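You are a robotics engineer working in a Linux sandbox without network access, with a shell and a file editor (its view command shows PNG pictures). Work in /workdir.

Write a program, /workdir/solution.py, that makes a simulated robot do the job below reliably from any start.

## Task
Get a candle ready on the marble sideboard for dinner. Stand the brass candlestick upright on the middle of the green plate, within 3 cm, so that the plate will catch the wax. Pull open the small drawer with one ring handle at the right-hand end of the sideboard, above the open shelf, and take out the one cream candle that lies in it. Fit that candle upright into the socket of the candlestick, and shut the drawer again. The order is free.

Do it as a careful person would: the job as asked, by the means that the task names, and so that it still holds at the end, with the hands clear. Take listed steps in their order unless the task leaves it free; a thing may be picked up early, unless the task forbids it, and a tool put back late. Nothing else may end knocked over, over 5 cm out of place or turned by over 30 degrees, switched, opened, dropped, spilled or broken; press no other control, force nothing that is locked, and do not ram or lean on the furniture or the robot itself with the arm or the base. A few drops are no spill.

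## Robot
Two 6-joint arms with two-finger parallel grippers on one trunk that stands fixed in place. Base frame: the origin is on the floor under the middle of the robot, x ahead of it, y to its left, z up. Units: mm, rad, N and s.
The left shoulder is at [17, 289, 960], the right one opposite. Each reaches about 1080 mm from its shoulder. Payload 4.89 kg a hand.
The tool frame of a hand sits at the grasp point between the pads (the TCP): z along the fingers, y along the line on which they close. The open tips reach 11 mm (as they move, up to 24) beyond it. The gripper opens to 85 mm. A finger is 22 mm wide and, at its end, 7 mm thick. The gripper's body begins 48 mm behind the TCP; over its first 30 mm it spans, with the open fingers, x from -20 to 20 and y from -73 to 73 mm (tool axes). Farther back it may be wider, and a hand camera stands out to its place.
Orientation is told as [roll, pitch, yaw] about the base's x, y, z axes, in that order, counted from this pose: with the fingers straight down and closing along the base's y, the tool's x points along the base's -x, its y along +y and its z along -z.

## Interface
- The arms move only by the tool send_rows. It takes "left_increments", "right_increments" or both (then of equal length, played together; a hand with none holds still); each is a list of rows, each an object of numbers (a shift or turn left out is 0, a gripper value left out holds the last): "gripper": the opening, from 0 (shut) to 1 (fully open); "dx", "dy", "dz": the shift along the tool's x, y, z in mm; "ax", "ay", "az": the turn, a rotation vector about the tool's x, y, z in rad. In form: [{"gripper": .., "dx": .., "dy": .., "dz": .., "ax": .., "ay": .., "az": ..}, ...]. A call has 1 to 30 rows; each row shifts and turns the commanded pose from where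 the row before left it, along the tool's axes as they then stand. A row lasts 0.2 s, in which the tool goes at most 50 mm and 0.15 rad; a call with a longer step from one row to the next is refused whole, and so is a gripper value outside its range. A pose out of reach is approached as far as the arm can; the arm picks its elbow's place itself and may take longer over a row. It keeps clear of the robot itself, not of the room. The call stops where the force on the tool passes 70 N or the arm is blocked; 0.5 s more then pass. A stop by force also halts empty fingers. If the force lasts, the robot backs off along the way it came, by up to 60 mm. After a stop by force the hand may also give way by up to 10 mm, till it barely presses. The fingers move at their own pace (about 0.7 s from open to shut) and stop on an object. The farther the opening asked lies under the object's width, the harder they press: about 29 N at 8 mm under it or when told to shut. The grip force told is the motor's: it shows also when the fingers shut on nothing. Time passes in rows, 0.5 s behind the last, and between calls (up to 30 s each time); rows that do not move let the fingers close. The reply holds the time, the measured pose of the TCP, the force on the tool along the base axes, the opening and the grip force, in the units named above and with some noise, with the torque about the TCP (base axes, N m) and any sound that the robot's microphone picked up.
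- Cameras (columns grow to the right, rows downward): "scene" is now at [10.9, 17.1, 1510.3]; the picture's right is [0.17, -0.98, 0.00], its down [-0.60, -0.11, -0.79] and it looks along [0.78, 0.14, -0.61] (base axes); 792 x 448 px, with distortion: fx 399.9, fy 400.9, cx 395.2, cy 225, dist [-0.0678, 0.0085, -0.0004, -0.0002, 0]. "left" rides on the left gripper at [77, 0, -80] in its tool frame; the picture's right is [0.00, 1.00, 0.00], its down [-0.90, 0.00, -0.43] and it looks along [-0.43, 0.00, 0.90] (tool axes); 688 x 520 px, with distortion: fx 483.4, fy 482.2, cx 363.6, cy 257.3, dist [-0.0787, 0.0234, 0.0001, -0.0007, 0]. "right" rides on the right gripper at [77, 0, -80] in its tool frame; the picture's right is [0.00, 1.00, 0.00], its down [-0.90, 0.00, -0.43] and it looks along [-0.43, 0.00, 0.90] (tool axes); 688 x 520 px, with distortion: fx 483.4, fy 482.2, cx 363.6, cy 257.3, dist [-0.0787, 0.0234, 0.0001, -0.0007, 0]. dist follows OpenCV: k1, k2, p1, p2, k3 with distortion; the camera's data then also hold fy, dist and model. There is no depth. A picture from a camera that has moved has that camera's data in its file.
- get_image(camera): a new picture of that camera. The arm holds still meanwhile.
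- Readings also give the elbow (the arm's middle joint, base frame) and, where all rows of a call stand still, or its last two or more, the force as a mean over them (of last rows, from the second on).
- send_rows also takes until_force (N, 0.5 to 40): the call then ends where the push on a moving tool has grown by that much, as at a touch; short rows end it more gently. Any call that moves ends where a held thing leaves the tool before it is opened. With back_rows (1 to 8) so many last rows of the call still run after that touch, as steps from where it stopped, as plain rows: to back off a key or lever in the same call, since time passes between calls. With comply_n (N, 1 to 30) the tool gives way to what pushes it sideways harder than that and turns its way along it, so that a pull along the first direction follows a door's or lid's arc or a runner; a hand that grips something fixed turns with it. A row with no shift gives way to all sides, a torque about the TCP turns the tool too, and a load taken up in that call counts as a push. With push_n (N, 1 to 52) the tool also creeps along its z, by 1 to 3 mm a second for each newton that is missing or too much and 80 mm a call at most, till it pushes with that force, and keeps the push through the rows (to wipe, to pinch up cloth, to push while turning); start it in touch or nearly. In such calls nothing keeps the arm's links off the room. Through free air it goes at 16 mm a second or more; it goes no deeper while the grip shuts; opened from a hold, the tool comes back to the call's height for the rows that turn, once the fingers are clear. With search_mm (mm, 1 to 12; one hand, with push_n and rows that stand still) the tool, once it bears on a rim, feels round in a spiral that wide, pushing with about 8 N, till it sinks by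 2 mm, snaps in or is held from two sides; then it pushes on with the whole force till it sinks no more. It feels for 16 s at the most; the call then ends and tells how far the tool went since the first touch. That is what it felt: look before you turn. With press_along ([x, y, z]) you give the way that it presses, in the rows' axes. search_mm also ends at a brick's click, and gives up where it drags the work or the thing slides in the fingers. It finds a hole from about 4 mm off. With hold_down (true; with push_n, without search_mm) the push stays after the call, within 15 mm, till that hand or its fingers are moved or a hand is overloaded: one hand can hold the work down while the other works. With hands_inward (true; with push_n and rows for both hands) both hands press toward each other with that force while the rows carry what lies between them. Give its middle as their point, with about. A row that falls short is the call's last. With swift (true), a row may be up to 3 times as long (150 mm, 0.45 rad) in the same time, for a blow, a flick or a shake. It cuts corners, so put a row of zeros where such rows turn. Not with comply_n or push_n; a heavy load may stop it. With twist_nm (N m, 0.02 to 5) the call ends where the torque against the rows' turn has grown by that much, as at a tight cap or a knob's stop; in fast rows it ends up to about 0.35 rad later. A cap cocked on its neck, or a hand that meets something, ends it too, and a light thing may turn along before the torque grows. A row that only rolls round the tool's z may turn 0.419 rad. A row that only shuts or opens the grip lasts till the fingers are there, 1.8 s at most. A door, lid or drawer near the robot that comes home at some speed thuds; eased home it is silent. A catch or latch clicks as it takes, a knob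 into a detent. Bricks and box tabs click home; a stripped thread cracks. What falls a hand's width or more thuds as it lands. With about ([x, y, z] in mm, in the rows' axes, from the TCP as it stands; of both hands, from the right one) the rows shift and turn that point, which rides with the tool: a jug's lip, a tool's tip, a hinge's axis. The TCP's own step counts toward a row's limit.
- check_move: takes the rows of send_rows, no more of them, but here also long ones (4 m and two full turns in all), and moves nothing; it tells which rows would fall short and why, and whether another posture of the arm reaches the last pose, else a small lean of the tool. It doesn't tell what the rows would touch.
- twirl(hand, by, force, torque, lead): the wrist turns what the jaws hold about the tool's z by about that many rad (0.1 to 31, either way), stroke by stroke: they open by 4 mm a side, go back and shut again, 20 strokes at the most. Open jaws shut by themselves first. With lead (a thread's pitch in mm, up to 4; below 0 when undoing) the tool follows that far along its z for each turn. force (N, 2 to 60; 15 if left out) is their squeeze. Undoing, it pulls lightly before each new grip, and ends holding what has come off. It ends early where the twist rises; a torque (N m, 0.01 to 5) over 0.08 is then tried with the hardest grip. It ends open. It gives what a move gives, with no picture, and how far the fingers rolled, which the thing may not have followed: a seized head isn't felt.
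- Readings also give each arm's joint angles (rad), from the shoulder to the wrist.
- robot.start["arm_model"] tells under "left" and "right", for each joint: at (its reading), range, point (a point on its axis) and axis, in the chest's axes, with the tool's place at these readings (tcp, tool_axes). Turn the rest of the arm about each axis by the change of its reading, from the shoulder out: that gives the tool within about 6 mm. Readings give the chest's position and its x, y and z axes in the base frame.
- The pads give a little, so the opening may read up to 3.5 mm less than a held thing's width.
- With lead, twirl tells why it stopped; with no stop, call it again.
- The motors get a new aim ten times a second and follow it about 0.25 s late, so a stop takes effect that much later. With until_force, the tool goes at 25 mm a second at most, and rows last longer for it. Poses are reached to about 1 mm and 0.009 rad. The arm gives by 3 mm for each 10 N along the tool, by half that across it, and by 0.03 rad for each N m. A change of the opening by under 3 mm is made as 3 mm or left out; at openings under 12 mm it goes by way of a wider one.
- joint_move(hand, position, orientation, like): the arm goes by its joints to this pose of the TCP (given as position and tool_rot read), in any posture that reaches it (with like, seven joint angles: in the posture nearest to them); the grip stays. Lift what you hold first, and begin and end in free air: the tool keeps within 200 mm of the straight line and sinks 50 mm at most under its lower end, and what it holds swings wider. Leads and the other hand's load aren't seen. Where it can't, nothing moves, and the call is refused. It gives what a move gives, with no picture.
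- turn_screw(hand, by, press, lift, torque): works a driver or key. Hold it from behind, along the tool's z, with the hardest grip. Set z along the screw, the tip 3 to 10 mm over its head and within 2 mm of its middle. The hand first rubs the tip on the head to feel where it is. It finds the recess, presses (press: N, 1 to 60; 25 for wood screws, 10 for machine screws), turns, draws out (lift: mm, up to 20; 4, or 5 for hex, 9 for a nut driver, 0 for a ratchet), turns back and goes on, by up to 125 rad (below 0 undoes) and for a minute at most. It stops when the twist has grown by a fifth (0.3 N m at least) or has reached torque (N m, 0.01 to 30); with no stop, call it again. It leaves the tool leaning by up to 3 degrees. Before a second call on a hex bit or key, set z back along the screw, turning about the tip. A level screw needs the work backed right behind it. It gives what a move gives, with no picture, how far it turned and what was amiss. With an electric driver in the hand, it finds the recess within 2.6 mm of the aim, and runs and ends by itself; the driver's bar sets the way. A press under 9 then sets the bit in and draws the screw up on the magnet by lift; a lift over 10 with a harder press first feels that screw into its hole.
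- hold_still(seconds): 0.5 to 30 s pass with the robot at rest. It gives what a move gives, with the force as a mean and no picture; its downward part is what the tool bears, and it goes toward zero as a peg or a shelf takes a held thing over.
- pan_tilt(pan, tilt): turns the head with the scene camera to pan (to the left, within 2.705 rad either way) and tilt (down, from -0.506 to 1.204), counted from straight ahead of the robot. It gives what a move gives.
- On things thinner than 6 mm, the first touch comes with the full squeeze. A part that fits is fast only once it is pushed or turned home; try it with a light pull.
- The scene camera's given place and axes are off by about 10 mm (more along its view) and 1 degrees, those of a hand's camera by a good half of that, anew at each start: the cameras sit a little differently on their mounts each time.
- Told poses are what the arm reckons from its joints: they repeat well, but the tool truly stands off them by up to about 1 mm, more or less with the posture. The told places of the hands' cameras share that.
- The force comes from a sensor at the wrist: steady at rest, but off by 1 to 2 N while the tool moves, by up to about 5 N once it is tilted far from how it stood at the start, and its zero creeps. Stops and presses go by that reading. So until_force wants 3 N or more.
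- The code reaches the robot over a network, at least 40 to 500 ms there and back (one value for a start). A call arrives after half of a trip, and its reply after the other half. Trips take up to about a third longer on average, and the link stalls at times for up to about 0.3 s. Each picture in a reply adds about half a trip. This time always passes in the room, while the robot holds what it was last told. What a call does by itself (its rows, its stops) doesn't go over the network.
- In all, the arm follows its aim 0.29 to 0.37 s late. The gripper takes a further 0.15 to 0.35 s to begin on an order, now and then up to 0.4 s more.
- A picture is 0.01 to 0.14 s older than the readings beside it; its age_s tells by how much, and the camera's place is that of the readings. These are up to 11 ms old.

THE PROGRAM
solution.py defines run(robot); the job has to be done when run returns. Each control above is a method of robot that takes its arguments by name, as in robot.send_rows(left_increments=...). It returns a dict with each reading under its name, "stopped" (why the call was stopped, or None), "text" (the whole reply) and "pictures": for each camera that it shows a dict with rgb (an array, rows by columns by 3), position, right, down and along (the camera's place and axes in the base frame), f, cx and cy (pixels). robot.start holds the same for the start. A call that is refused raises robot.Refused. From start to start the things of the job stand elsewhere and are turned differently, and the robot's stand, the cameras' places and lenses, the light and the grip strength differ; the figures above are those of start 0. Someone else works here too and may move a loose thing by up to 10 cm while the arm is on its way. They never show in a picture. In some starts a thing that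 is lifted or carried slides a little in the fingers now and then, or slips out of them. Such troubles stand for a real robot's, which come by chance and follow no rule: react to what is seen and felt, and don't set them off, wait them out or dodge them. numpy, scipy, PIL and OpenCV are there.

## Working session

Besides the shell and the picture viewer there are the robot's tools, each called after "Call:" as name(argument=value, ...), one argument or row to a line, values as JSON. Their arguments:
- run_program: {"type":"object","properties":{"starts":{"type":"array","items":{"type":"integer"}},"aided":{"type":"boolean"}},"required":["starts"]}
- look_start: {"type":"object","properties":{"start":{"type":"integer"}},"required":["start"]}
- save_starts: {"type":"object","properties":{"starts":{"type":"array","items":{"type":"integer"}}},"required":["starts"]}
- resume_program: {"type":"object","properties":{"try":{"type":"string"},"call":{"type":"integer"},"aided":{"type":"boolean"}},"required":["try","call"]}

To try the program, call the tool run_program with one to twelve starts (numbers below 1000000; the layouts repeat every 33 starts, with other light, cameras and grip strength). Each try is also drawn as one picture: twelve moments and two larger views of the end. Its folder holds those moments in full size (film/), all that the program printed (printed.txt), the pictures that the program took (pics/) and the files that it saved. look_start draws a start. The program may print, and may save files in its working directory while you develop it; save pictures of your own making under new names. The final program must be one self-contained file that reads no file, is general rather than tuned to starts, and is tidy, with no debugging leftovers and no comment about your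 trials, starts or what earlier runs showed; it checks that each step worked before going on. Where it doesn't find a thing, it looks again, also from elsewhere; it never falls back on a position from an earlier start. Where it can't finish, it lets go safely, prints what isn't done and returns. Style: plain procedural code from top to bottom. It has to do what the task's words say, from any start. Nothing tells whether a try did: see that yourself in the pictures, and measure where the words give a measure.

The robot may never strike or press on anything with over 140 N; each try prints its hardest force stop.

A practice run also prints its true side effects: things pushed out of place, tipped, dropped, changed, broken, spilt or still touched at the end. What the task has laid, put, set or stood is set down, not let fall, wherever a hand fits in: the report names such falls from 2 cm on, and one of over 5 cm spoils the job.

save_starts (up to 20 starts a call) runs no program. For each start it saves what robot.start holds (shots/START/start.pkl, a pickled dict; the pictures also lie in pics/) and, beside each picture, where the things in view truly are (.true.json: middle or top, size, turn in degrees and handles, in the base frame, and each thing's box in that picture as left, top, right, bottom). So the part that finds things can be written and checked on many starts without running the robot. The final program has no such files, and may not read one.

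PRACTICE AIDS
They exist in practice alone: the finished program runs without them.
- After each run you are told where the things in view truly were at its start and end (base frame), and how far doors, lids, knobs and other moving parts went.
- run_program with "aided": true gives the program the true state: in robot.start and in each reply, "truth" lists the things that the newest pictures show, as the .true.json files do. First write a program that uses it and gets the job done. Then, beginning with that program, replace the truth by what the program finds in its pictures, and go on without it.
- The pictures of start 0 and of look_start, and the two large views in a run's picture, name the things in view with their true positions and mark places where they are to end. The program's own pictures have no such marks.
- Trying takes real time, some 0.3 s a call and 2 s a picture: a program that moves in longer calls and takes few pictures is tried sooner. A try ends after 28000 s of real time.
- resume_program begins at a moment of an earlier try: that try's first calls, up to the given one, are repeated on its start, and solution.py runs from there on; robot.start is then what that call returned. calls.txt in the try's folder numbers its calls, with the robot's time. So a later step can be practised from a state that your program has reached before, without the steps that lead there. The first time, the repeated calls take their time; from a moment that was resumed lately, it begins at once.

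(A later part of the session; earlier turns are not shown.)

```bash
cd /workdir/dev; wc -l *.py; cat p1_motion.py
```

```text
   64 base.py
   11 data.py
   28 devlog.py
   15 e1.py
   23 e2.py
   23 e3.py
   97 e4.py
  118 e5.py
   15 k1.py
    8 k2.py
   89 kin.py
   16 lay.py
   26 lib.py
   18 m2.py
   18 m3.py
   31 meas.py
  348 p1_motion.py
  214 p2_vision.py
   87 p3_find.py
    8 sheet.py
    8 t1.py
   14 t2.py
   11 t3.py
   10 t4.py
   27 t5.py
   33 t6.py
   11 t7.py
   11 t8.py
   17 t9.py
   66 vis.py
 1465 total
"""Stand the candlestick on the plate, fetch the candle from the drawer, fit it and shut the drawer."""
from itertools import product
from types import SimpleNamespace as Record

import cv2
import numpy as np
from scipy.ndimage import gaussian_filter1d
from scipy.spatial.transform import Rotation

deg = np.radians
UP = np.array([0., 0., 1.])

# The robot (mm).
SIDE = {"left": -1., "right": 1.}
OTHER = {"left": "right", "right": "left"}
FINGERS_DOWN = np.diag([-1., 1., -1.])
UPPER_ARM, FOREARM, WRIST_SHIFT, WRIST_LINK, HAND_LENGTH = 425., 392., 134., 100., 242.
WIDE_OPEN, FINGER_TIP = 85., 11.
CAMERA_AT = np.array([77., 0., -80.])
CAMERA_AXES = np.array([[0., -.9012, -.4334], [1., 0., 0.], [0., -.4334, .9012]])
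HAND_BALLS = np.array([[0, 0, -275, 45], [0, 0, -235, 48], [0, 0, -190, 45], [0, 0, -150, 43], [0, 0, -110, 43],
                       [0, 45, -70, 30], [0, -45, -70, 30], [0, 0, -70, 30], [77, 0, -88, 27], [45, 0, -105, 27],
                       [0, 50, -30, 20], [0, -50, -30, 20], [0, 46, 3, 14], [0, -46, 3, 14]], float)

# The sizes of the things (mm). Round things are given as (height, radius) along their axis.
TOP = 930.
SLAB, SLAB_FRONT, SLAB_END = 22., 5.5, 203.5
RING_HEIGHT, RING_RADIUS, RING_TUBE = 832., 24.5, 3.3
DRAWER_HALF_WIDTH, DRAWER_FLOOR, DRAWER_RIM, DRAWER_PULL = 170., 793., 880., 385.
PLATE_RADIUS, PLATE_RIM, PLATE_FLOOR = 99.5, 19., 6.
STICK = np.array([[0, 52], [5.8, 53.5], [10.3, 40], [21.9, 20.2], [33.8, 10.8], [44.8, 15.7], [55.7, 8.8], [89.3, 11.8],
                  [99.6, 16.8], [107.5, 9], [115.3, 25.4], [118.5, 26.7], [120.4, 15.8], [147.2, 15.9], [151.5, 18.8]])
STICK_HEIGHT, STICK_STEM, SOCKET_DEPTH = 152., 88., 32.
CANDLE = np.array([[0, 10.5], [3, 11.4], [30, 11.7], [40, 13.7], [112, 13.3], [182, 12.8], [252, 11.8], [314, 10.8], [342, 4.7]])
CANDLE_LENGTH, CANDLE_MIDDLE, CANDLE_RADIUS = 358., 157., 13.
URNS = [(413., 265.), (413., 1050.)]


class Trouble(Exception):
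    """A step that could not be done."""


# ---------------------------------------------------------------- geometry

def unit(v):
    v = np.asarray(v, float)
    return v / np.maximum(np.linalg.norm(v, axis=-1, keepdims=True), 1e-12)


def length(v):
    return float(np.linalg.norm(v))


def flat(v):
    return np.asarray(v) * [1., 1., 0.]


def level(heading):
    return np.array([np.cos(heading), np.sin(heading), 0.])


def heading_of(v):
    return float(np.arctan2(v[1], v[0]))


def turn(vector):
    return Rotation.from_rotvec(vector).as_matrix()


def turn_vector(R):
    return Rotation.from_matrix(R).as_rotvec()


def turn_between(a, b):
    axis = np.cross(a, b)
    return turn(unit(axis) * np.arctan2(length(axis), a @ b))


def axes_at(heading):
    return np.column_stack([level(heading), np.cross(UP, level(heading)), UP])


def axes_along(z):
    return turn_between(UP, z)


def compose(a, b):
    """The pose b, given in the frame of the pose a."""
    return a[0] + a[1] @ b[0], a[1] @ b[1]


def inverse(a):
    return -a[1].T @ a[0], a[1].T


def hand_axes(heading, pitch):
    """Tool axes for fingers that point along heading and pitch below level, closing sideways."""
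    z = level(heading) * np.cos(pitch) - UP * np.sin(pitch)
    y = np.cross(UP, level(heading))
    return np.column_stack([np.cross(y, z), y, z])


def camera_pose(target, heading, pitch, distance):
    """The tool pose at which the hand's camera looks at target along heading and pitch below level."""
    R = hand_axes(heading, pitch + np.arcsin(-CAMERA_AXES[0, 2]))
    return target - R @ (CAMERA_AXES[:, 2] * distance + CAMERA_AT), R


# ---------------------------------------------------------------- the arms and the room

def joints_for(bot, hand, p, R):
    """Joint angles, elbow up, for one or many tool poses; NaN where they are out of reach."""
    s, p = SIDE[hand], np.atleast_2d(p)
    R = np.broadcast_to(R, (len(p), 3, 3))
    z = R[:, :, 2]
    wrist = p - HAND_LENGTH * z - bot.base[hand]
    with np.errstate(invalid="ignore"):
        swing = np.arctan2(wrist[:, 1], wrist[:, 0]) - np.arcsin(s * WRIST_SHIFT / np.hypot(wrist[:, 0], wrist[:, 1]))
        out = np.stack([np.cos(swing), np.sin(swing), 0 * swing], 1)
        bend = np.arccos(np.clip(s * (z * np.cross(UP, out)).sum(1), -1, 1))
        droop = np.arctan2(-(z * out).sum(1), -z[:, 2])
        link = out * np.cos(droop)[:, None] - UP * np.sin(droop)[:, None]
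        end = wrist - WRIST_LINK * link
        far, high = (end * out).sum(1), end[:, 2]
        elbow = np.arccos((far ** 2 + high ** 2 - UPPER_ARM ** 2 - FOREARM ** 2) / (2 * UPPER_ARM * FOREARM))
        lean = np.arctan2(far, high) - np.arctan2(FOREARM * np.sin(elbow), UPPER_ARM + FOREARM * np.cos(elbow))
        roll = s * np.arctan2((link * R[:, :, 1]).sum(1), -(link * R[:, :, 0]).sum(1))
    return np.stack([s * swing, lean, elbow, lean + elbow - droop, bend, roll], 1)


def arm_chain(bot, hand, q):
    """Tool places, tool axes and the corners of the arm for rows of joint angles."""
    s, q = SIDE[hand], np.atleast_2d(q)
    swing, lean, elbow, wrist, bend, roll = q.T[:, :, None]
    out = np.concatenate([np.cos(swing), s * np.sin(swing), 0 * swing], 1)
    inward = s * np.cross(UP, out)
    droop = lean + elbow - wrist
    upper = UPPER_ARM * (out * np.sin(lean) + UP * np.cos(lean))
    fore = FOREARM * (out * np.sin(lean + elbow) + UP * np.cos(lean + elbow))
    link = out * np.cos(droop) - UP * np.sin(droop)
    z = inward * np.cos(bend) - (UP * np.cos(droop) + out * np.sin(droop)) * np.sin(bend)
    x = -link * np.cos(roll) - s * np.cross(z, link) * np.sin(roll)
    shift = WRIST_SHIFT * inward
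    corners = bot.base[hand] + np.stack([shift, shift + upper, upper, upper + fore, upper + fore + shift,
                                         upper + fore + shift + WRIST_LINK * link], 1)
    return corners[:, -1] + HAND_LENGTH * z, np.stack([x, np.cross(z, x), z], 2), corners


def arm_balls(bot, hand, q):
    """Balls (middles, radii) that cover the arm, the hand and its load; the first nine are the upper arm."""
    p, R, corners = arm_chain(bot, hand, q)
    middles, radii = [], []
    for i, (count, first, last) in enumerate([(7, 65, 60), (2, 65, 65), (7, 58, 42), (3, 48, 45), (2, 45, 45)]):
        t = np.linspace(0, 1, count)[None, :, None]
        middles.append(corners[:, i, None] * (1 - t) + corners[:, i + 1, None] * t)
        radii.append(np.linspace(first, last, count))
    carried = np.vstack([HAND_BALLS, bot.load[hand]])
    middles.append(p[:, None] + np.einsum("nij,kj->nki", R, carried[:, :3]))
    return np.concatenate(middles, 1), np.concatenate(radii + [carried[:, 3]])


def box_distance(P, low, high):
    beyond = np.maximum(np.array(low) - P, P - np.array(high))
    return np.linalg.norm(np.maximum(beyond, 0), axis=-1) + np.minimum(beyond.max(-1), 0)


def post_distance(P, foot, radius, low, high):
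    beyond = np.stack([np.linalg.norm((P - foot)[..., :2], axis=-1) - radius,
                       np.maximum(low - P[..., 2], P[..., 2] - high)], -1)
    return np.linalg.norm(np.maximum(beyond, 0), axis=-1) + np.minimum(beyond.max(-1), 0)


def room_distance(bot, P, ignore=()):
    """How far points are from the furniture, the things on it and the robot's trunk."""
    gaps = [box_distance(P, (-130, -560, 730), (185, 560, 800)), post_distance(P, np.zeros(3), 110, 0, 800),
            post_distance(P, np.array([-90., 0, 0]), 30, 0, 1450), post_distance(P, np.array([-80., 0, 0]), 135, 1420, 1600)]
    if bot.board is not None:
        local = (P - bot.board[0]) @ bot.board[1]
        gaps += [box_distance(local, (0, -200, 0), (600, 3000, TOP + bot.clutter)), 540 - local[..., 0],
                 box_distance(local, (-500, -1200, 0), (600, -420, 1000))]
        if bot.drawer_out > 5 and "drawer" not in ignore:
            gaps.append(box_distance(local, (-bot.drawer_out, -DRAWER_HALF_WIDTH, 775), (0, DRAWER_HALF_WIDTH, DRAWER_RIM)))
    gaps += [post_distance(P, *post) for name, posts in bot.things.items() if name not in ignore for post in posts]
    return np.min(gaps, 0)


def clearance(bot, hand, q, ignore=()):
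    """The least gap round the arm for rows of joint angles; far below 0 where the joints can't take them."""
    q = np.atleast_2d(q)
    usable = ((q > bot.limits[hand][:, 0]) & (q < bot.limits[hand][:, 1])).all(1)
    P, radii = arm_balls(bot, hand, np.nan_to_num(q))
    gap = (room_distance(bot, P, ignore) - radii).min(1)
    others, other_radii = arm_balls(bot, OTHER[hand], joints(bot, OTHER[hand]))
    between = np.linalg.norm(P[:, :, None] - others[0], axis=-1) - radii[:, None] - other_radii
    own = np.linalg.norm(P[:, 17:, None] - P[:, None, :7], axis=-1) - radii[17:, None] - radii[:7]
    plinth = post_distance(P[:, 13:], bot.base[hand], 80, 800, 1030) - radii[13:]
    wrist_out = np.linalg.norm((P[:, 20] - bot.base[hand])[:, :2], axis=1) - WRIST_SHIFT - 20
    gap = np.min([gap, between.min((1, 2)) - 15, own.min((1, 2)) + 15, plinth.min(1), wrist_out], 0)
    return np.where(usable, gap, -1000.)


def joint_path(a, b):
    return np.linspace(a, b, int(np.abs(b - a).max() / .05) + 2)


def plan(bot, hand, goal):
    """Joint angles along a free way to goal: straight if that is free, else by one or two places between."""
    here = joints(bot, hand)
    here = np.clip(here, bot.limits[hand][:, 0] + 1e-3, bot.limits[hand][:, 1] - 1e-3)
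    ends = np.array([here, goal])
    end_gaps = clearance(bot, hand, ends)

    def free(a, b):
        path = joint_path(a, b)
        away = np.abs(path[:, None] - ends).max(2)
        needed = np.minimum(30., (end_gaps - 4 + 60 * away).min(1))
        return all((clearance(bot, hand, path[k::4]) >= needed[k::4]).all() for k in range(min(4, len(path))))

    if free(here, goal):
        return joint_path(here, goal)
    chance = np.random.default_rng(0)
    between = here + (goal - here) * chance.random((1500, 1))
    between += chance.normal(size=between.shape) * chance.uniform(.1, .7, (len(between), 1))
    between = between[clearance(bot, hand, between) > 45]
    between = between[np.argsort(np.linalg.norm(between - here, axis=1) + np.linalg.norm(between - goal, axis=1))]
    reached, reaching = [], []
    for via in between[:250]:
        first, last = free(here, via), free(via, goal)
        if first and last:
            return np.vstack([joint_path(here, via), joint_path(via, goal)[1:]])
        reached += [via] * first
        reaching += [via] * last
    for a, b in product(reached[:15], reaching[:15]):
        if free(a, b):
            return np.vstack([joint_path(here, a), joint_path(a, b)[1:], joint_path(b, goal)[1:]])
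    return None


# ---------------------------------------------------------------- moving

def connect(robot):
    """Everything that the program knows about the robot and the room."""
    start = robot.start
    bot = Record(robot=robot, now=dict(start), aim={}, base={}, limits={}, mount={}, load={}, things={},
                 board=None, clutter=STICK_HEIGHT, drawer_out=0., plate=None, stick=None, lit=False)
    for hand in SIDE:
        model = start["arm_model"][hand]
        bot.base[hand] = np.array(start["chest position"]) + np.array(model["point"][0]) @ np.array(start["chest axes"])
        limits = np.delete(np.array(model["range"]), 2, 0) + [.04, -.04]
        limits[2, 0], limits[4] = .2, (.3, 2.8)
        bot.limits[hand] = limits
        bot.aim[hand] = pose(bot, hand)
        bot.load[hand] = np.zeros((0, 4))
    return bot


def pose(bot, hand):
    return (np.array(bot.now[hand + "_position"], float),
            Rotation.from_euler("xyz", bot.now[hand + "_tool_rot"]).as_matrix() @ FINGERS_DOWN)


def joints(bot, hand):
    return np.delete(np.array(bot.now[hand + "_joint angles"], float), 2)


def opening(bot, hand):
    return bot.now[hand + "_opening"]


def force(bot, hand):
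    return np.array(bot.now[hand + "_ft_force"], float)


def send(bot, hand, rows, **options):
    reply = bot.robot.send_rows(**{hand + "_increments": rows}, **options)
    bot.now.update(reply)
    return reply["stopped"]


def follow(bot, hand, poses, step=45., spin=.14, width=None, **options):
    """Move the tool along straight lines through poses. Returns why it stopped early, or None."""
    (p0, R0), rows, aims = bot.aim[hand], [], []
    for p1, R1 in poses:
        twist = turn_vector(R0.T @ R1)
        count = max(1, int(np.ceil(max(length(p1 - p0) / step, length(twist) / spin))))
        for i in range(count):
            shift = (R0 @ turn(twist * i / count)).T @ (p1 - p0)
            rows.append(dict(zip(("dx", "dy", "dz", "ax", "ay", "az"), (np.r_[shift, twist] / count).tolist())))
            aims.append((p0 + (p1 - p0) * (i + 1) / count, R0 @ turn(twist * (i + 1) / count)))
        p0, R0 = p1, R1
    if width is not None:
        rows[0]["gripper"] = width / WIDE_OPEN
    for first in range(0, len(rows), 30):
        stopped = send(bot, hand, rows[first:first + 30], **options)
        p, R = bot.aim[hand] = aims[first:first + 30][-1]
        reached, axes = pose(bot, hand)
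        if stopped or length(reached - p) > 6 or length(turn_vector(R.T @ axes)) > .04:
            bot.aim[hand] = reached, axes
        if stopped or length(reached - p) > 15:
            return stopped or "fell short"
    return None


def move(bot, hand, p, R=None, **options):
    return follow(bot, hand, [(p, bot.aim[hand][1] if R is None else R)], **options)


def shift(bot, hand, by, **options):
    return move(bot, hand, bot.aim[hand][0] + by, **options)


def set_fingers(bot, hand, width):
    send(bot, hand, [{"gripper": width / WIDE_OPEN}])
    return opening(bot, hand)


def rest(bot, seconds=.5):
    bot.now.update(bot.robot.hold_still(seconds=seconds))


def travel(bot, hand, p, R, step=45., spin=.14, **options):
    """Go to a pose by a planned free way. Returns why it didn't get there, or None."""
    goal = joints_for(bot, hand, p, R)[0]
    path = plan(bot, hand, goal) if clearance(bot, hand, goal)[0] > -100 else None
    if path is None:
        return "no free way"
    places, axes, _ = arm_chain(bot, hand, path)
    poses, last = [], 0
    for i in range(1, len(path) - 1):
        if length(places[i + 1] - places[last]) > step or length(turn_vector(axes[last].T @ axes[i + 1])) > spin:
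            poses.append((places[i], axes[i]))
            last = i
    return follow(bot, hand, poses + [(p, R)], step, spin, **options)


def line_clearance(bot, hand, poses, ignore=()):
    """The least gap along straight lines through poses."""
    places, axes = [poses[0][0]], [poses[0][1]]
    for (p0, R0), (p1, R1) in zip(poses, poses[1:]):
        twist = turn_vector(R0.T @ R1)
        for t in np.linspace(0, 1, int(max(length(p1 - p0) / 25, length(twist) / .1)) + 2)[1:]:
            places.append(p0 + (p1 - p0) * t)
            axes.append(R0 @ turn(twist * t))
    q = joints_for(bot, hand, np.array(places), np.array(axes))
    if len(q) > 1 and not np.abs(np.diff(q, axis=0)).max() < .6:
        return -1000.
    return float(clearance(bot, hand, q, ignore).min())
```

```bash
cd /workdir/dev; cat p2_vision.py; cat p3_find.py
```

```text
# ---------------------------------------------------------------- measuring in pictures

def make_view(picture, mount=None):
    """A picture with its lens and place. mount is the camera's shift and turn away from its told place."""
    at = np.array(picture["position"], float)
    axes = Rotation.from_matrix(np.column_stack([picture["right"], picture["down"], picture["along"]])).as_matrix()
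    if mount is not None:
        at, axes = compose((at, axes), mount)
    return Record(rgb=picture["rgb"].astype(np.float32), at=at, axes=axes, dist=[float(k) for k in picture["dist"]],
                  focal=(float(picture["f"]), float(picture["fy"])), centre=(float(picture["cx"]), float(picture["cy"])))


def project(view, P):
    """The pixels at which points appear."""
    across, down, depth = (view.axes.T @ (P - view.at).reshape(-1, 3).T).astype(np.float32)
    x, y = across / np.maximum(depth, .1), down / np.maximum(depth, .1)
    k1, k2, p1, p2, k3 = view.dist
    r2 = np.minimum(x * x + y * y, 3.)
    bulge = 1 + r2 * (k1 + r2 * (k2 + r2 * k3)) + 2 * (p1 * y + p2 * x)
    pixels = [(x * bulge + p2 * r2) * view.focal[0] + view.centre[0], (y * bulge + p1 * r2) * view.focal[1] + view.centre[1]]
    return np.clip(np.stack(pixels, -1), -9999, 9999).reshape(P.shape[:-1] + (2,))


def in_picture(view, P, margin=4):
    pixels = project(view, P)
    return ((pixels > margin) & (pixels < np.array(view.rgb.shape[1::-1]) - 1 - margin)).all(-1)


def sample(view, image, P, border=cv2.BORDER_REPLICATE):
    """The image at a table of points."""
    return cv2.remap(image, project(view, P), None, cv2.INTER_LINEAR, borderMode=border, borderValue=np.nan)


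def brass(rgb):
    return np.clip(((rgb[..., 0] - rgb[..., 2]) / (rgb.sum(-1) + 30) - .1) / .25, 0, 1)


def green(rgb):
    return np.clip((rgb[..., 1] - rgb[..., 0]) / (rgb.sum(-1) + 30) / .14, 0, 1)


def pale(rgb):
    return np.log(np.maximum(2 * rgb[..., 2] - rgb[..., 0], 0) + 50)


def bright(rgb):
    return np.log(rgb.mean(-1) + 25)


def dark(rgb):
    return -bright(rgb)


def straight_outline(view, p, R, edges):
    """Points and outward normals along edges (from, to, outward, count), given in the axes R at p."""
    points, normals = [], []
    for a, b, outward, count in edges:
        P = p + np.linspace(a, b, count) @ R.T
        N = unit(np.cross(P - view.at, P[-1] - P[0]))
        points.append(P)
        normals.append(N * np.sign(N @ R @ outward)[:, None])
    return np.concatenate(points), np.concatenate(normals)


def circle_outline(view, middle, R, radius, angles):
    """Points and outward normals on a circle round the third of the axes R."""
    outward = np.outer(np.cos(angles), R[:, 0]) + np.outer(np.sin(angles), R[:, 1])
    P = middle + radius * outward
    N = unit(np.cross(P - view.at, np.cross(R[:, 2], outward)))
    return P, N * np.sign((N * outward).sum(1))[:, None]


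def round_outline(view, foot, axis, profile, count):
    """Points and outward normals on the silhouette of a turned thing."""
    heights, radii = profile.T
    eye_height = (view.at - foot) @ axis
    toward = view.at - foot - eye_height * axis
    slopes = np.diff(radii) / np.diff(heights)
    grazing = np.arccos(np.clip((radii[:-1] + slopes * (eye_height - heights[:-1])) / length(toward), -1, 1))
    ends = np.pi * np.array([eye_height < heights[0], eye_height > heights[-1]])
    corners = np.stack([heights.repeat(2), radii.repeat(2), np.r_[ends[0], grazing.repeat(2), ends[1]]], 1)
    steps = np.diff(corners, axis=0)
    way = np.r_[0, np.cumsum(np.sqrt(steps[:, 0] ** 2 + steps[:, 1] ** 2 + (corners[1:, 1] * steps[:, 2]) ** 2) + 1e-6)]
    along = (np.arange(count) + .5) / count * way[-1] + [[0], [1e-3]]
    h, r, angle = (np.interp(along, way, column)[..., None] for column in corners.T)
    points, normals = [], []
    for side in (-1, 1):
        P, ahead = foot + h * axis + r * (np.cos(angle) * unit(toward) + side * np.sin(angle) * np.cross(axis, unit(toward)))
        points.append(P)
        normals.append(side * unit(np.cross(P - view.at, ahead - P)))
    P, N = np.concatenate(points), np.concatenate(normals)
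    probes = (P + 1.5 * N - foot)[:, None] + unit(P - view.at)[:, None] * np.linspace(-200, 200, 161)[:, None]
    probe_heights = probes @ axis
    probe_radii = np.linalg.norm(probes - probe_heights[..., None] * axis, axis=-1)
    clear = (probe_radii > np.interp(probe_heights, heights, radii, 0, 0)).all(1)
    return P[clear], N[clear]


def finger_outline(view, p, R):
    edges = []
    for s in (-1, 1):
        inner, tip = s * WIDE_OPEN / 2, FINGER_TIP
        edges += [((-11, inner, tip - 22), (-11, inner, tip - 7), (0, -s, 0), 12),
                  ((-5, inner, tip), (5, inner, tip), (0, -s, 0), 10),
                  ((9.3, inner + s, tip - 1.3), (9.3, inner + 5.5 * s, tip - 1.3), (0, 0, 1), 8),
                  ((11, inner + 1.3 * s, tip - 33), (11, inner + 1.3 * s, tip - 7), (0, s, 0), 12),
                  ((11, inner + 6.5 * s, tip - 33), (11, inner + 6.5 * s, tip - 17), (0, -s, 0), 8),
                  ((11, inner + 2 * s, tip - 37.5), (11, inner + 6 * s, tip - 37.5), (0, 0, 1), 4)]
    return straight_outline(view, p, R, edges)


def slab_outline(view, p, R):
    end = TOP - SLAB * ((view.at - p) @ R[:, 1] < -SLAB_END)
    front = TOP - SLAB * ((view.at - p) @ R[:, 0] < 0)
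    return straight_outline(view, p, R, [((-SLAB_FRONT, 15 - SLAB_END, front), (-SLAB_FRONT, 700, front), (-1, 0, 0), 60),
                                         ((15, -SLAB_END, end), (450, -SLAB_END, end), (0, -1, 0), 36)])


def ring_outline(view, p, R):
    angles = np.linspace(.5, 2 * np.pi - .5, 44)
    P, N = circle_outline(view, p, R[:, [2, 1, 0]], RING_RADIUS, angles)
    return np.vstack([P + RING_TUBE * N, P - RING_TUBE * N]), np.vstack([N, -N])


def plate_outline(view, p, R):
    return circle_outline(view, p + PLATE_RIM * R[:, 2], R, PLATE_RADIUS, np.linspace(0, 2 * np.pi, 90, endpoint=False))


def stick_outline(view, p, R):
    return round_outline(view, p, R[:, 2], STICK, 120)


def candle_outline(view, p, R):
    return round_outline(view, p, R[:, 2], CANDLE, 120)


def grid(*spans):
    """All sums of whole steps along directions; a span is (direction, reach, step)."""
    lines = [np.outer(np.arange(-(reach // step), reach // step + 1) * step, way) for way, reach, step in spans]
    return np.array([np.sum(parts, 0) for parts in product(*lines)])


def search(views, kind, outline, poses, shifts, gap):
    """The pose, among poses moved by shifts, at which the outline has the most of kind inside and the least outside."""
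    images, best = [kind(cv2.GaussianBlur(view.rgb, (0, 0), 1.)) for view in views], (-np.inf, None)
    for p, R in poses:
        scores = np.zeros(len(shifts))
        for view, image in zip(views, images):
            P, N = outline(view, p, R)
            every = 1 + len(P) // 90
            inside, outside = (sample(view, image, shifts[:, None] + (P + side * gap * N)[::every], cv2.BORDER_CONSTANT)
                               for side in (-1, 1))
            scores += np.nan_to_num(np.clip(inside - outside, -.8, .8)).mean(1)
        if scores.max() > best[0]:
            best = scores.max(), (p + shifts[scores.argmax()], R)
    return best[1]


def edge_offsets(view, kind, P, N, reach, finest=.4):
    """For each outline point: how many pixels outward the edge lies, how clear it is, and a pixel's size there."""
    pixel = np.maximum(1 / np.linalg.norm(project(view, P + N) - project(view, P), axis=1), finest)
    offsets = np.arange(-reach - 2.5, reach + 2.6, .5)
    colours = sample(view, view.rgb, P[:, None] + N[:, None] * (pixel[:, None] * offsets)[..., None])
    slope = np.linalg.norm(gaussian_filter1d(colours, 1.6, axis=1, order=1), axis=2)[:, 4:-4]
    likeness = kind(gaussian_filter1d(colours, 1.6, axis=1))
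    score = slope * np.clip((likeness[:, :-8] - likeness[:, 8:]) / .25, .1, 1)
    rows, peak = np.arange(len(P)), score[:, 1:-1].argmax(1) + 1
    before, at, after = (slope[rows, peak + k] for k in (-1, 0, 1))
    fraction = np.clip(.5 * (after - before) / np.maximum(2 * at - before - after, 1e-6), -1, 1)
    return offsets[peak + 4] + .5 * fraction, np.clip(score[rows, peak] / 4, 0, 1), pixel


def fit(views, kind, outline, pose, slack, reaches=(8, 4, 2.5), finest=.4):
    """Move an outline onto the edges in the views. slack is its freedom along and round its own axes (mm, degrees).

    Returns the pose and the share of the outline in sight that lies on a clear edge."""
    (p0, R0), slack = pose, np.r_[slack[:3], deg(slack[3:])]
    p, R, x = p0, R0, np.zeros(6)
    for reach in reaches:
        parts = []
        for view in views:
            P, N = outline(view, p, R)
            seen = in_picture(view, P)
            if seen.sum() < 15:
                return pose, 0.
            offsets, weights, pixel = edge_offsets(view, kind, P[seen], N[seen], reach, finest)
            leverage = np.hstack([N @ R0, np.cross(P - p, N) @ R0])[seen] * slack / pixel[:, None]
            parts.append((leverage, offsets, weights))
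        leverage, offsets, weights = map(np.concatenate, zip(*parts))
        step = np.zeros(6)
        for scale in np.geomspace(reach, max(.7, reach / 5), 6):
            trust = weights / (1 + ((offsets - leverage @ step) / scale) ** 2) ** 2
            step = np.linalg.solve(leverage.T @ (leverage * trust[:, None]) + np.eye(6), leverage.T @ (trust * offsets) - x)
        x = x + step
        p, R = p0 + R0 @ (x * slack)[:3], R0 @ turn((x * slack)[3:])
    return (p, R), float(np.mean((np.abs(offsets - leverage @ step) < 1.3) & (weights > .5)))


def corrected(view, seen, true):
    """The view with its camera moved so that a thing that it shows at the pose seen comes to lie at the pose true."""
    at, axes = compose(compose(true, inverse(seen)), (view.at, view.axes))
    return Record(**{**vars(view), "at": at, "axes": axes})


def camera_mount(picture):
    """How a hand's camera sits off its told place, from the open fingers in its picture; and how sure that is."""
    view = make_view(picture)
    tool = compose((view.at, view.axes), inverse((CAMERA_AT, CAMERA_AXES)))
    rough = search([view], dark, finger_outline, [tool], grid(*[(way, 18, 1.5) for way in view.axes.T]), 1.2)
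    seen, quality = fit([view], dark, finger_outline, rough, (8, 8, 8, .6, .6, .6), (8, 4, 2.5, 2.5), finest=0)
    better = corrected(view, seen, tool)
    return compose(inverse((view.at, view.axes)), (better.at, better.axes)), quality


# ---------------------------------------------------------------- finding the things

def on_board(bot, inward, leftward, height=TOP):
    """A place given from the ring of the shut drawer: into the sideboard, along it to the left, and above the floor."""
    return bot.board[0] + bot.board[1] @ [inward, leftward, height]


def note_board(bot, p, R):
    bot.board = flat(p), axes_at(heading_of(R[:, 0]))
    bot.things["urns"] = [(on_board(bot, *urn), *size) for urn in URNS for size in ((75, TOP, 1100), (150, 1100, 1380))]


def note_stick(bot, foot):
    bot.stick = foot
    bot.things["stick"] = [(foot, 55, TOP, foot[2] + 25), (foot, 28, TOP, foot[2] + STICK_HEIGHT)]
    if bot.lit:
        bot.things["stick"].append((foot, 22, TOP, foot[2] + STICK_HEIGHT - SOCKET_DEPTH + CANDLE_LENGTH))


def see_sideboard(bot, view):
    """Find the right front corner of the marble anywhere in the view."""
    ahead = heading_of(view.axes[:, 2])
    poses = [(flat(view.at) + 750 * level(ahead), axes_at(ahead + deg(a))) for a in range(-60, 61, 4)]
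    rough = search([view], pale, slab_outline, poses, grid((level(ahead), 450, 25), (level(ahead + np.pi / 2), 800, 25)), 25)
    seen, quality = fit([view], pale, slab_outline, rough, (30, 30, 0, 1, 1, 4), (16, 8, 4, 2.5))
    if quality > .8:
        note_board(bot, *seen)
    return quality > .8


def refine_sideboard(bot, view):
    """Correct the sideboard's place by a hand's view that shows its corner."""
    if in_picture(view, np.array([on_board(bot, 0, -SLAB_END), on_board(bot, 0, 150)]), 20).all():
        p, R = bot.board
        poses = [(p, R @ axes_at(deg(a))) for a in range(-4, 5, 2)]
        rough = search([view], pale, slab_outline, poses, grid((R[:, 0], 56, 8), (R[:, 1], 56, 8)), 8)
        seen, quality = fit([view], pale, slab_outline, rough, (15, 15, 0, 0, 0, 3), (12, 6, 3, 2.5))
        if quality > .55:
            note_board(bot, *seen)


def places_on_top(bot, view):
    """Places 70 mm apart on the marble that the view shows, and finer steps round them."""
    places = [on_board(bot, u, v) for u, v in product(range(20, 450, 70), range(-170, 1000, 70))
              if min(length(np.subtract(urn, (u, v))) for urn in URNS) > 100]
    poses = [(p, np.eye(3)) for p in places if length(flat(p - view.at)) > 70
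             and in_picture(view, p + np.outer((0, 70), UP), -60).any()]
    return poses, grid(*[(way, 35, 5) for way in bot.board[1].T[:2]])


def see_plate(bot, view):
    poses, shifts = places_on_top(bot, view)
    if not poses:
        return False
    rough = search([view], green, plate_outline, poses, shifts, 8)
    (p, _), quality = fit([view], green, plate_outline, rough, (10, 10, 2, 0, 0, 0))
    found = quality * in_picture(view, plate_outline(view, p, np.eye(3))[0]).mean() > .45
    if found:
        bot.plate = flat(p) + (TOP + PLATE_FLOOR) * UP
        bot.things["plate"] = [(bot.plate, PLATE_RADIUS, TOP, TOP + PLATE_RIM)]
    return found


def see_stick(bot, view):
    """Find the candlestick standing on the marble or the plate. Returns its pose as this view shows it, or None."""
    poses, shifts = places_on_top(bot, view)
    if not poses:
        return None
    p, R = search([view], brass, stick_outline, poses, shifts, 4)
    floor = TOP + PLATE_FLOOR * (bot.plate is not None and length(flat(p - bot.plate)) < 50)
    rough = search([view], brass, stick_outline, [(flat(p) + floor * UP, R)], grid((R[0], 16, 2), (R[1], 16, 2), (UP, 4, 2)), 2)
    seen, quality = fit([view], brass, stick_outline, rough, (5, 5, 3, .3, .3, 0))
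    if quality < .55 or in_picture(view, stick_outline(view, *seen)[0]).mean() < .4:
        return None
    note_stick(bot, flat(seen[0]) + floor * UP)
    return seen


def see_ring(bot, view):
    """The middle of the drawer's ring, if it hangs near the place where the drawer is shut."""
    U, V, _ = bot.board[1].T
    rough = search([view], bright, ring_outline, [(on_board(bot, 0, 0, RING_HEIGHT), bot.board[1])],
                   grid((U, 36, 3), (V, 36, 2), (UP, 6, 3)), 2.5)
    (p, _), quality = fit([view], bright, ring_outline, rough, (6, 6, 2, 0, 0, 0), (5, 3, 2.5))
    return p if quality > .6 else None
```

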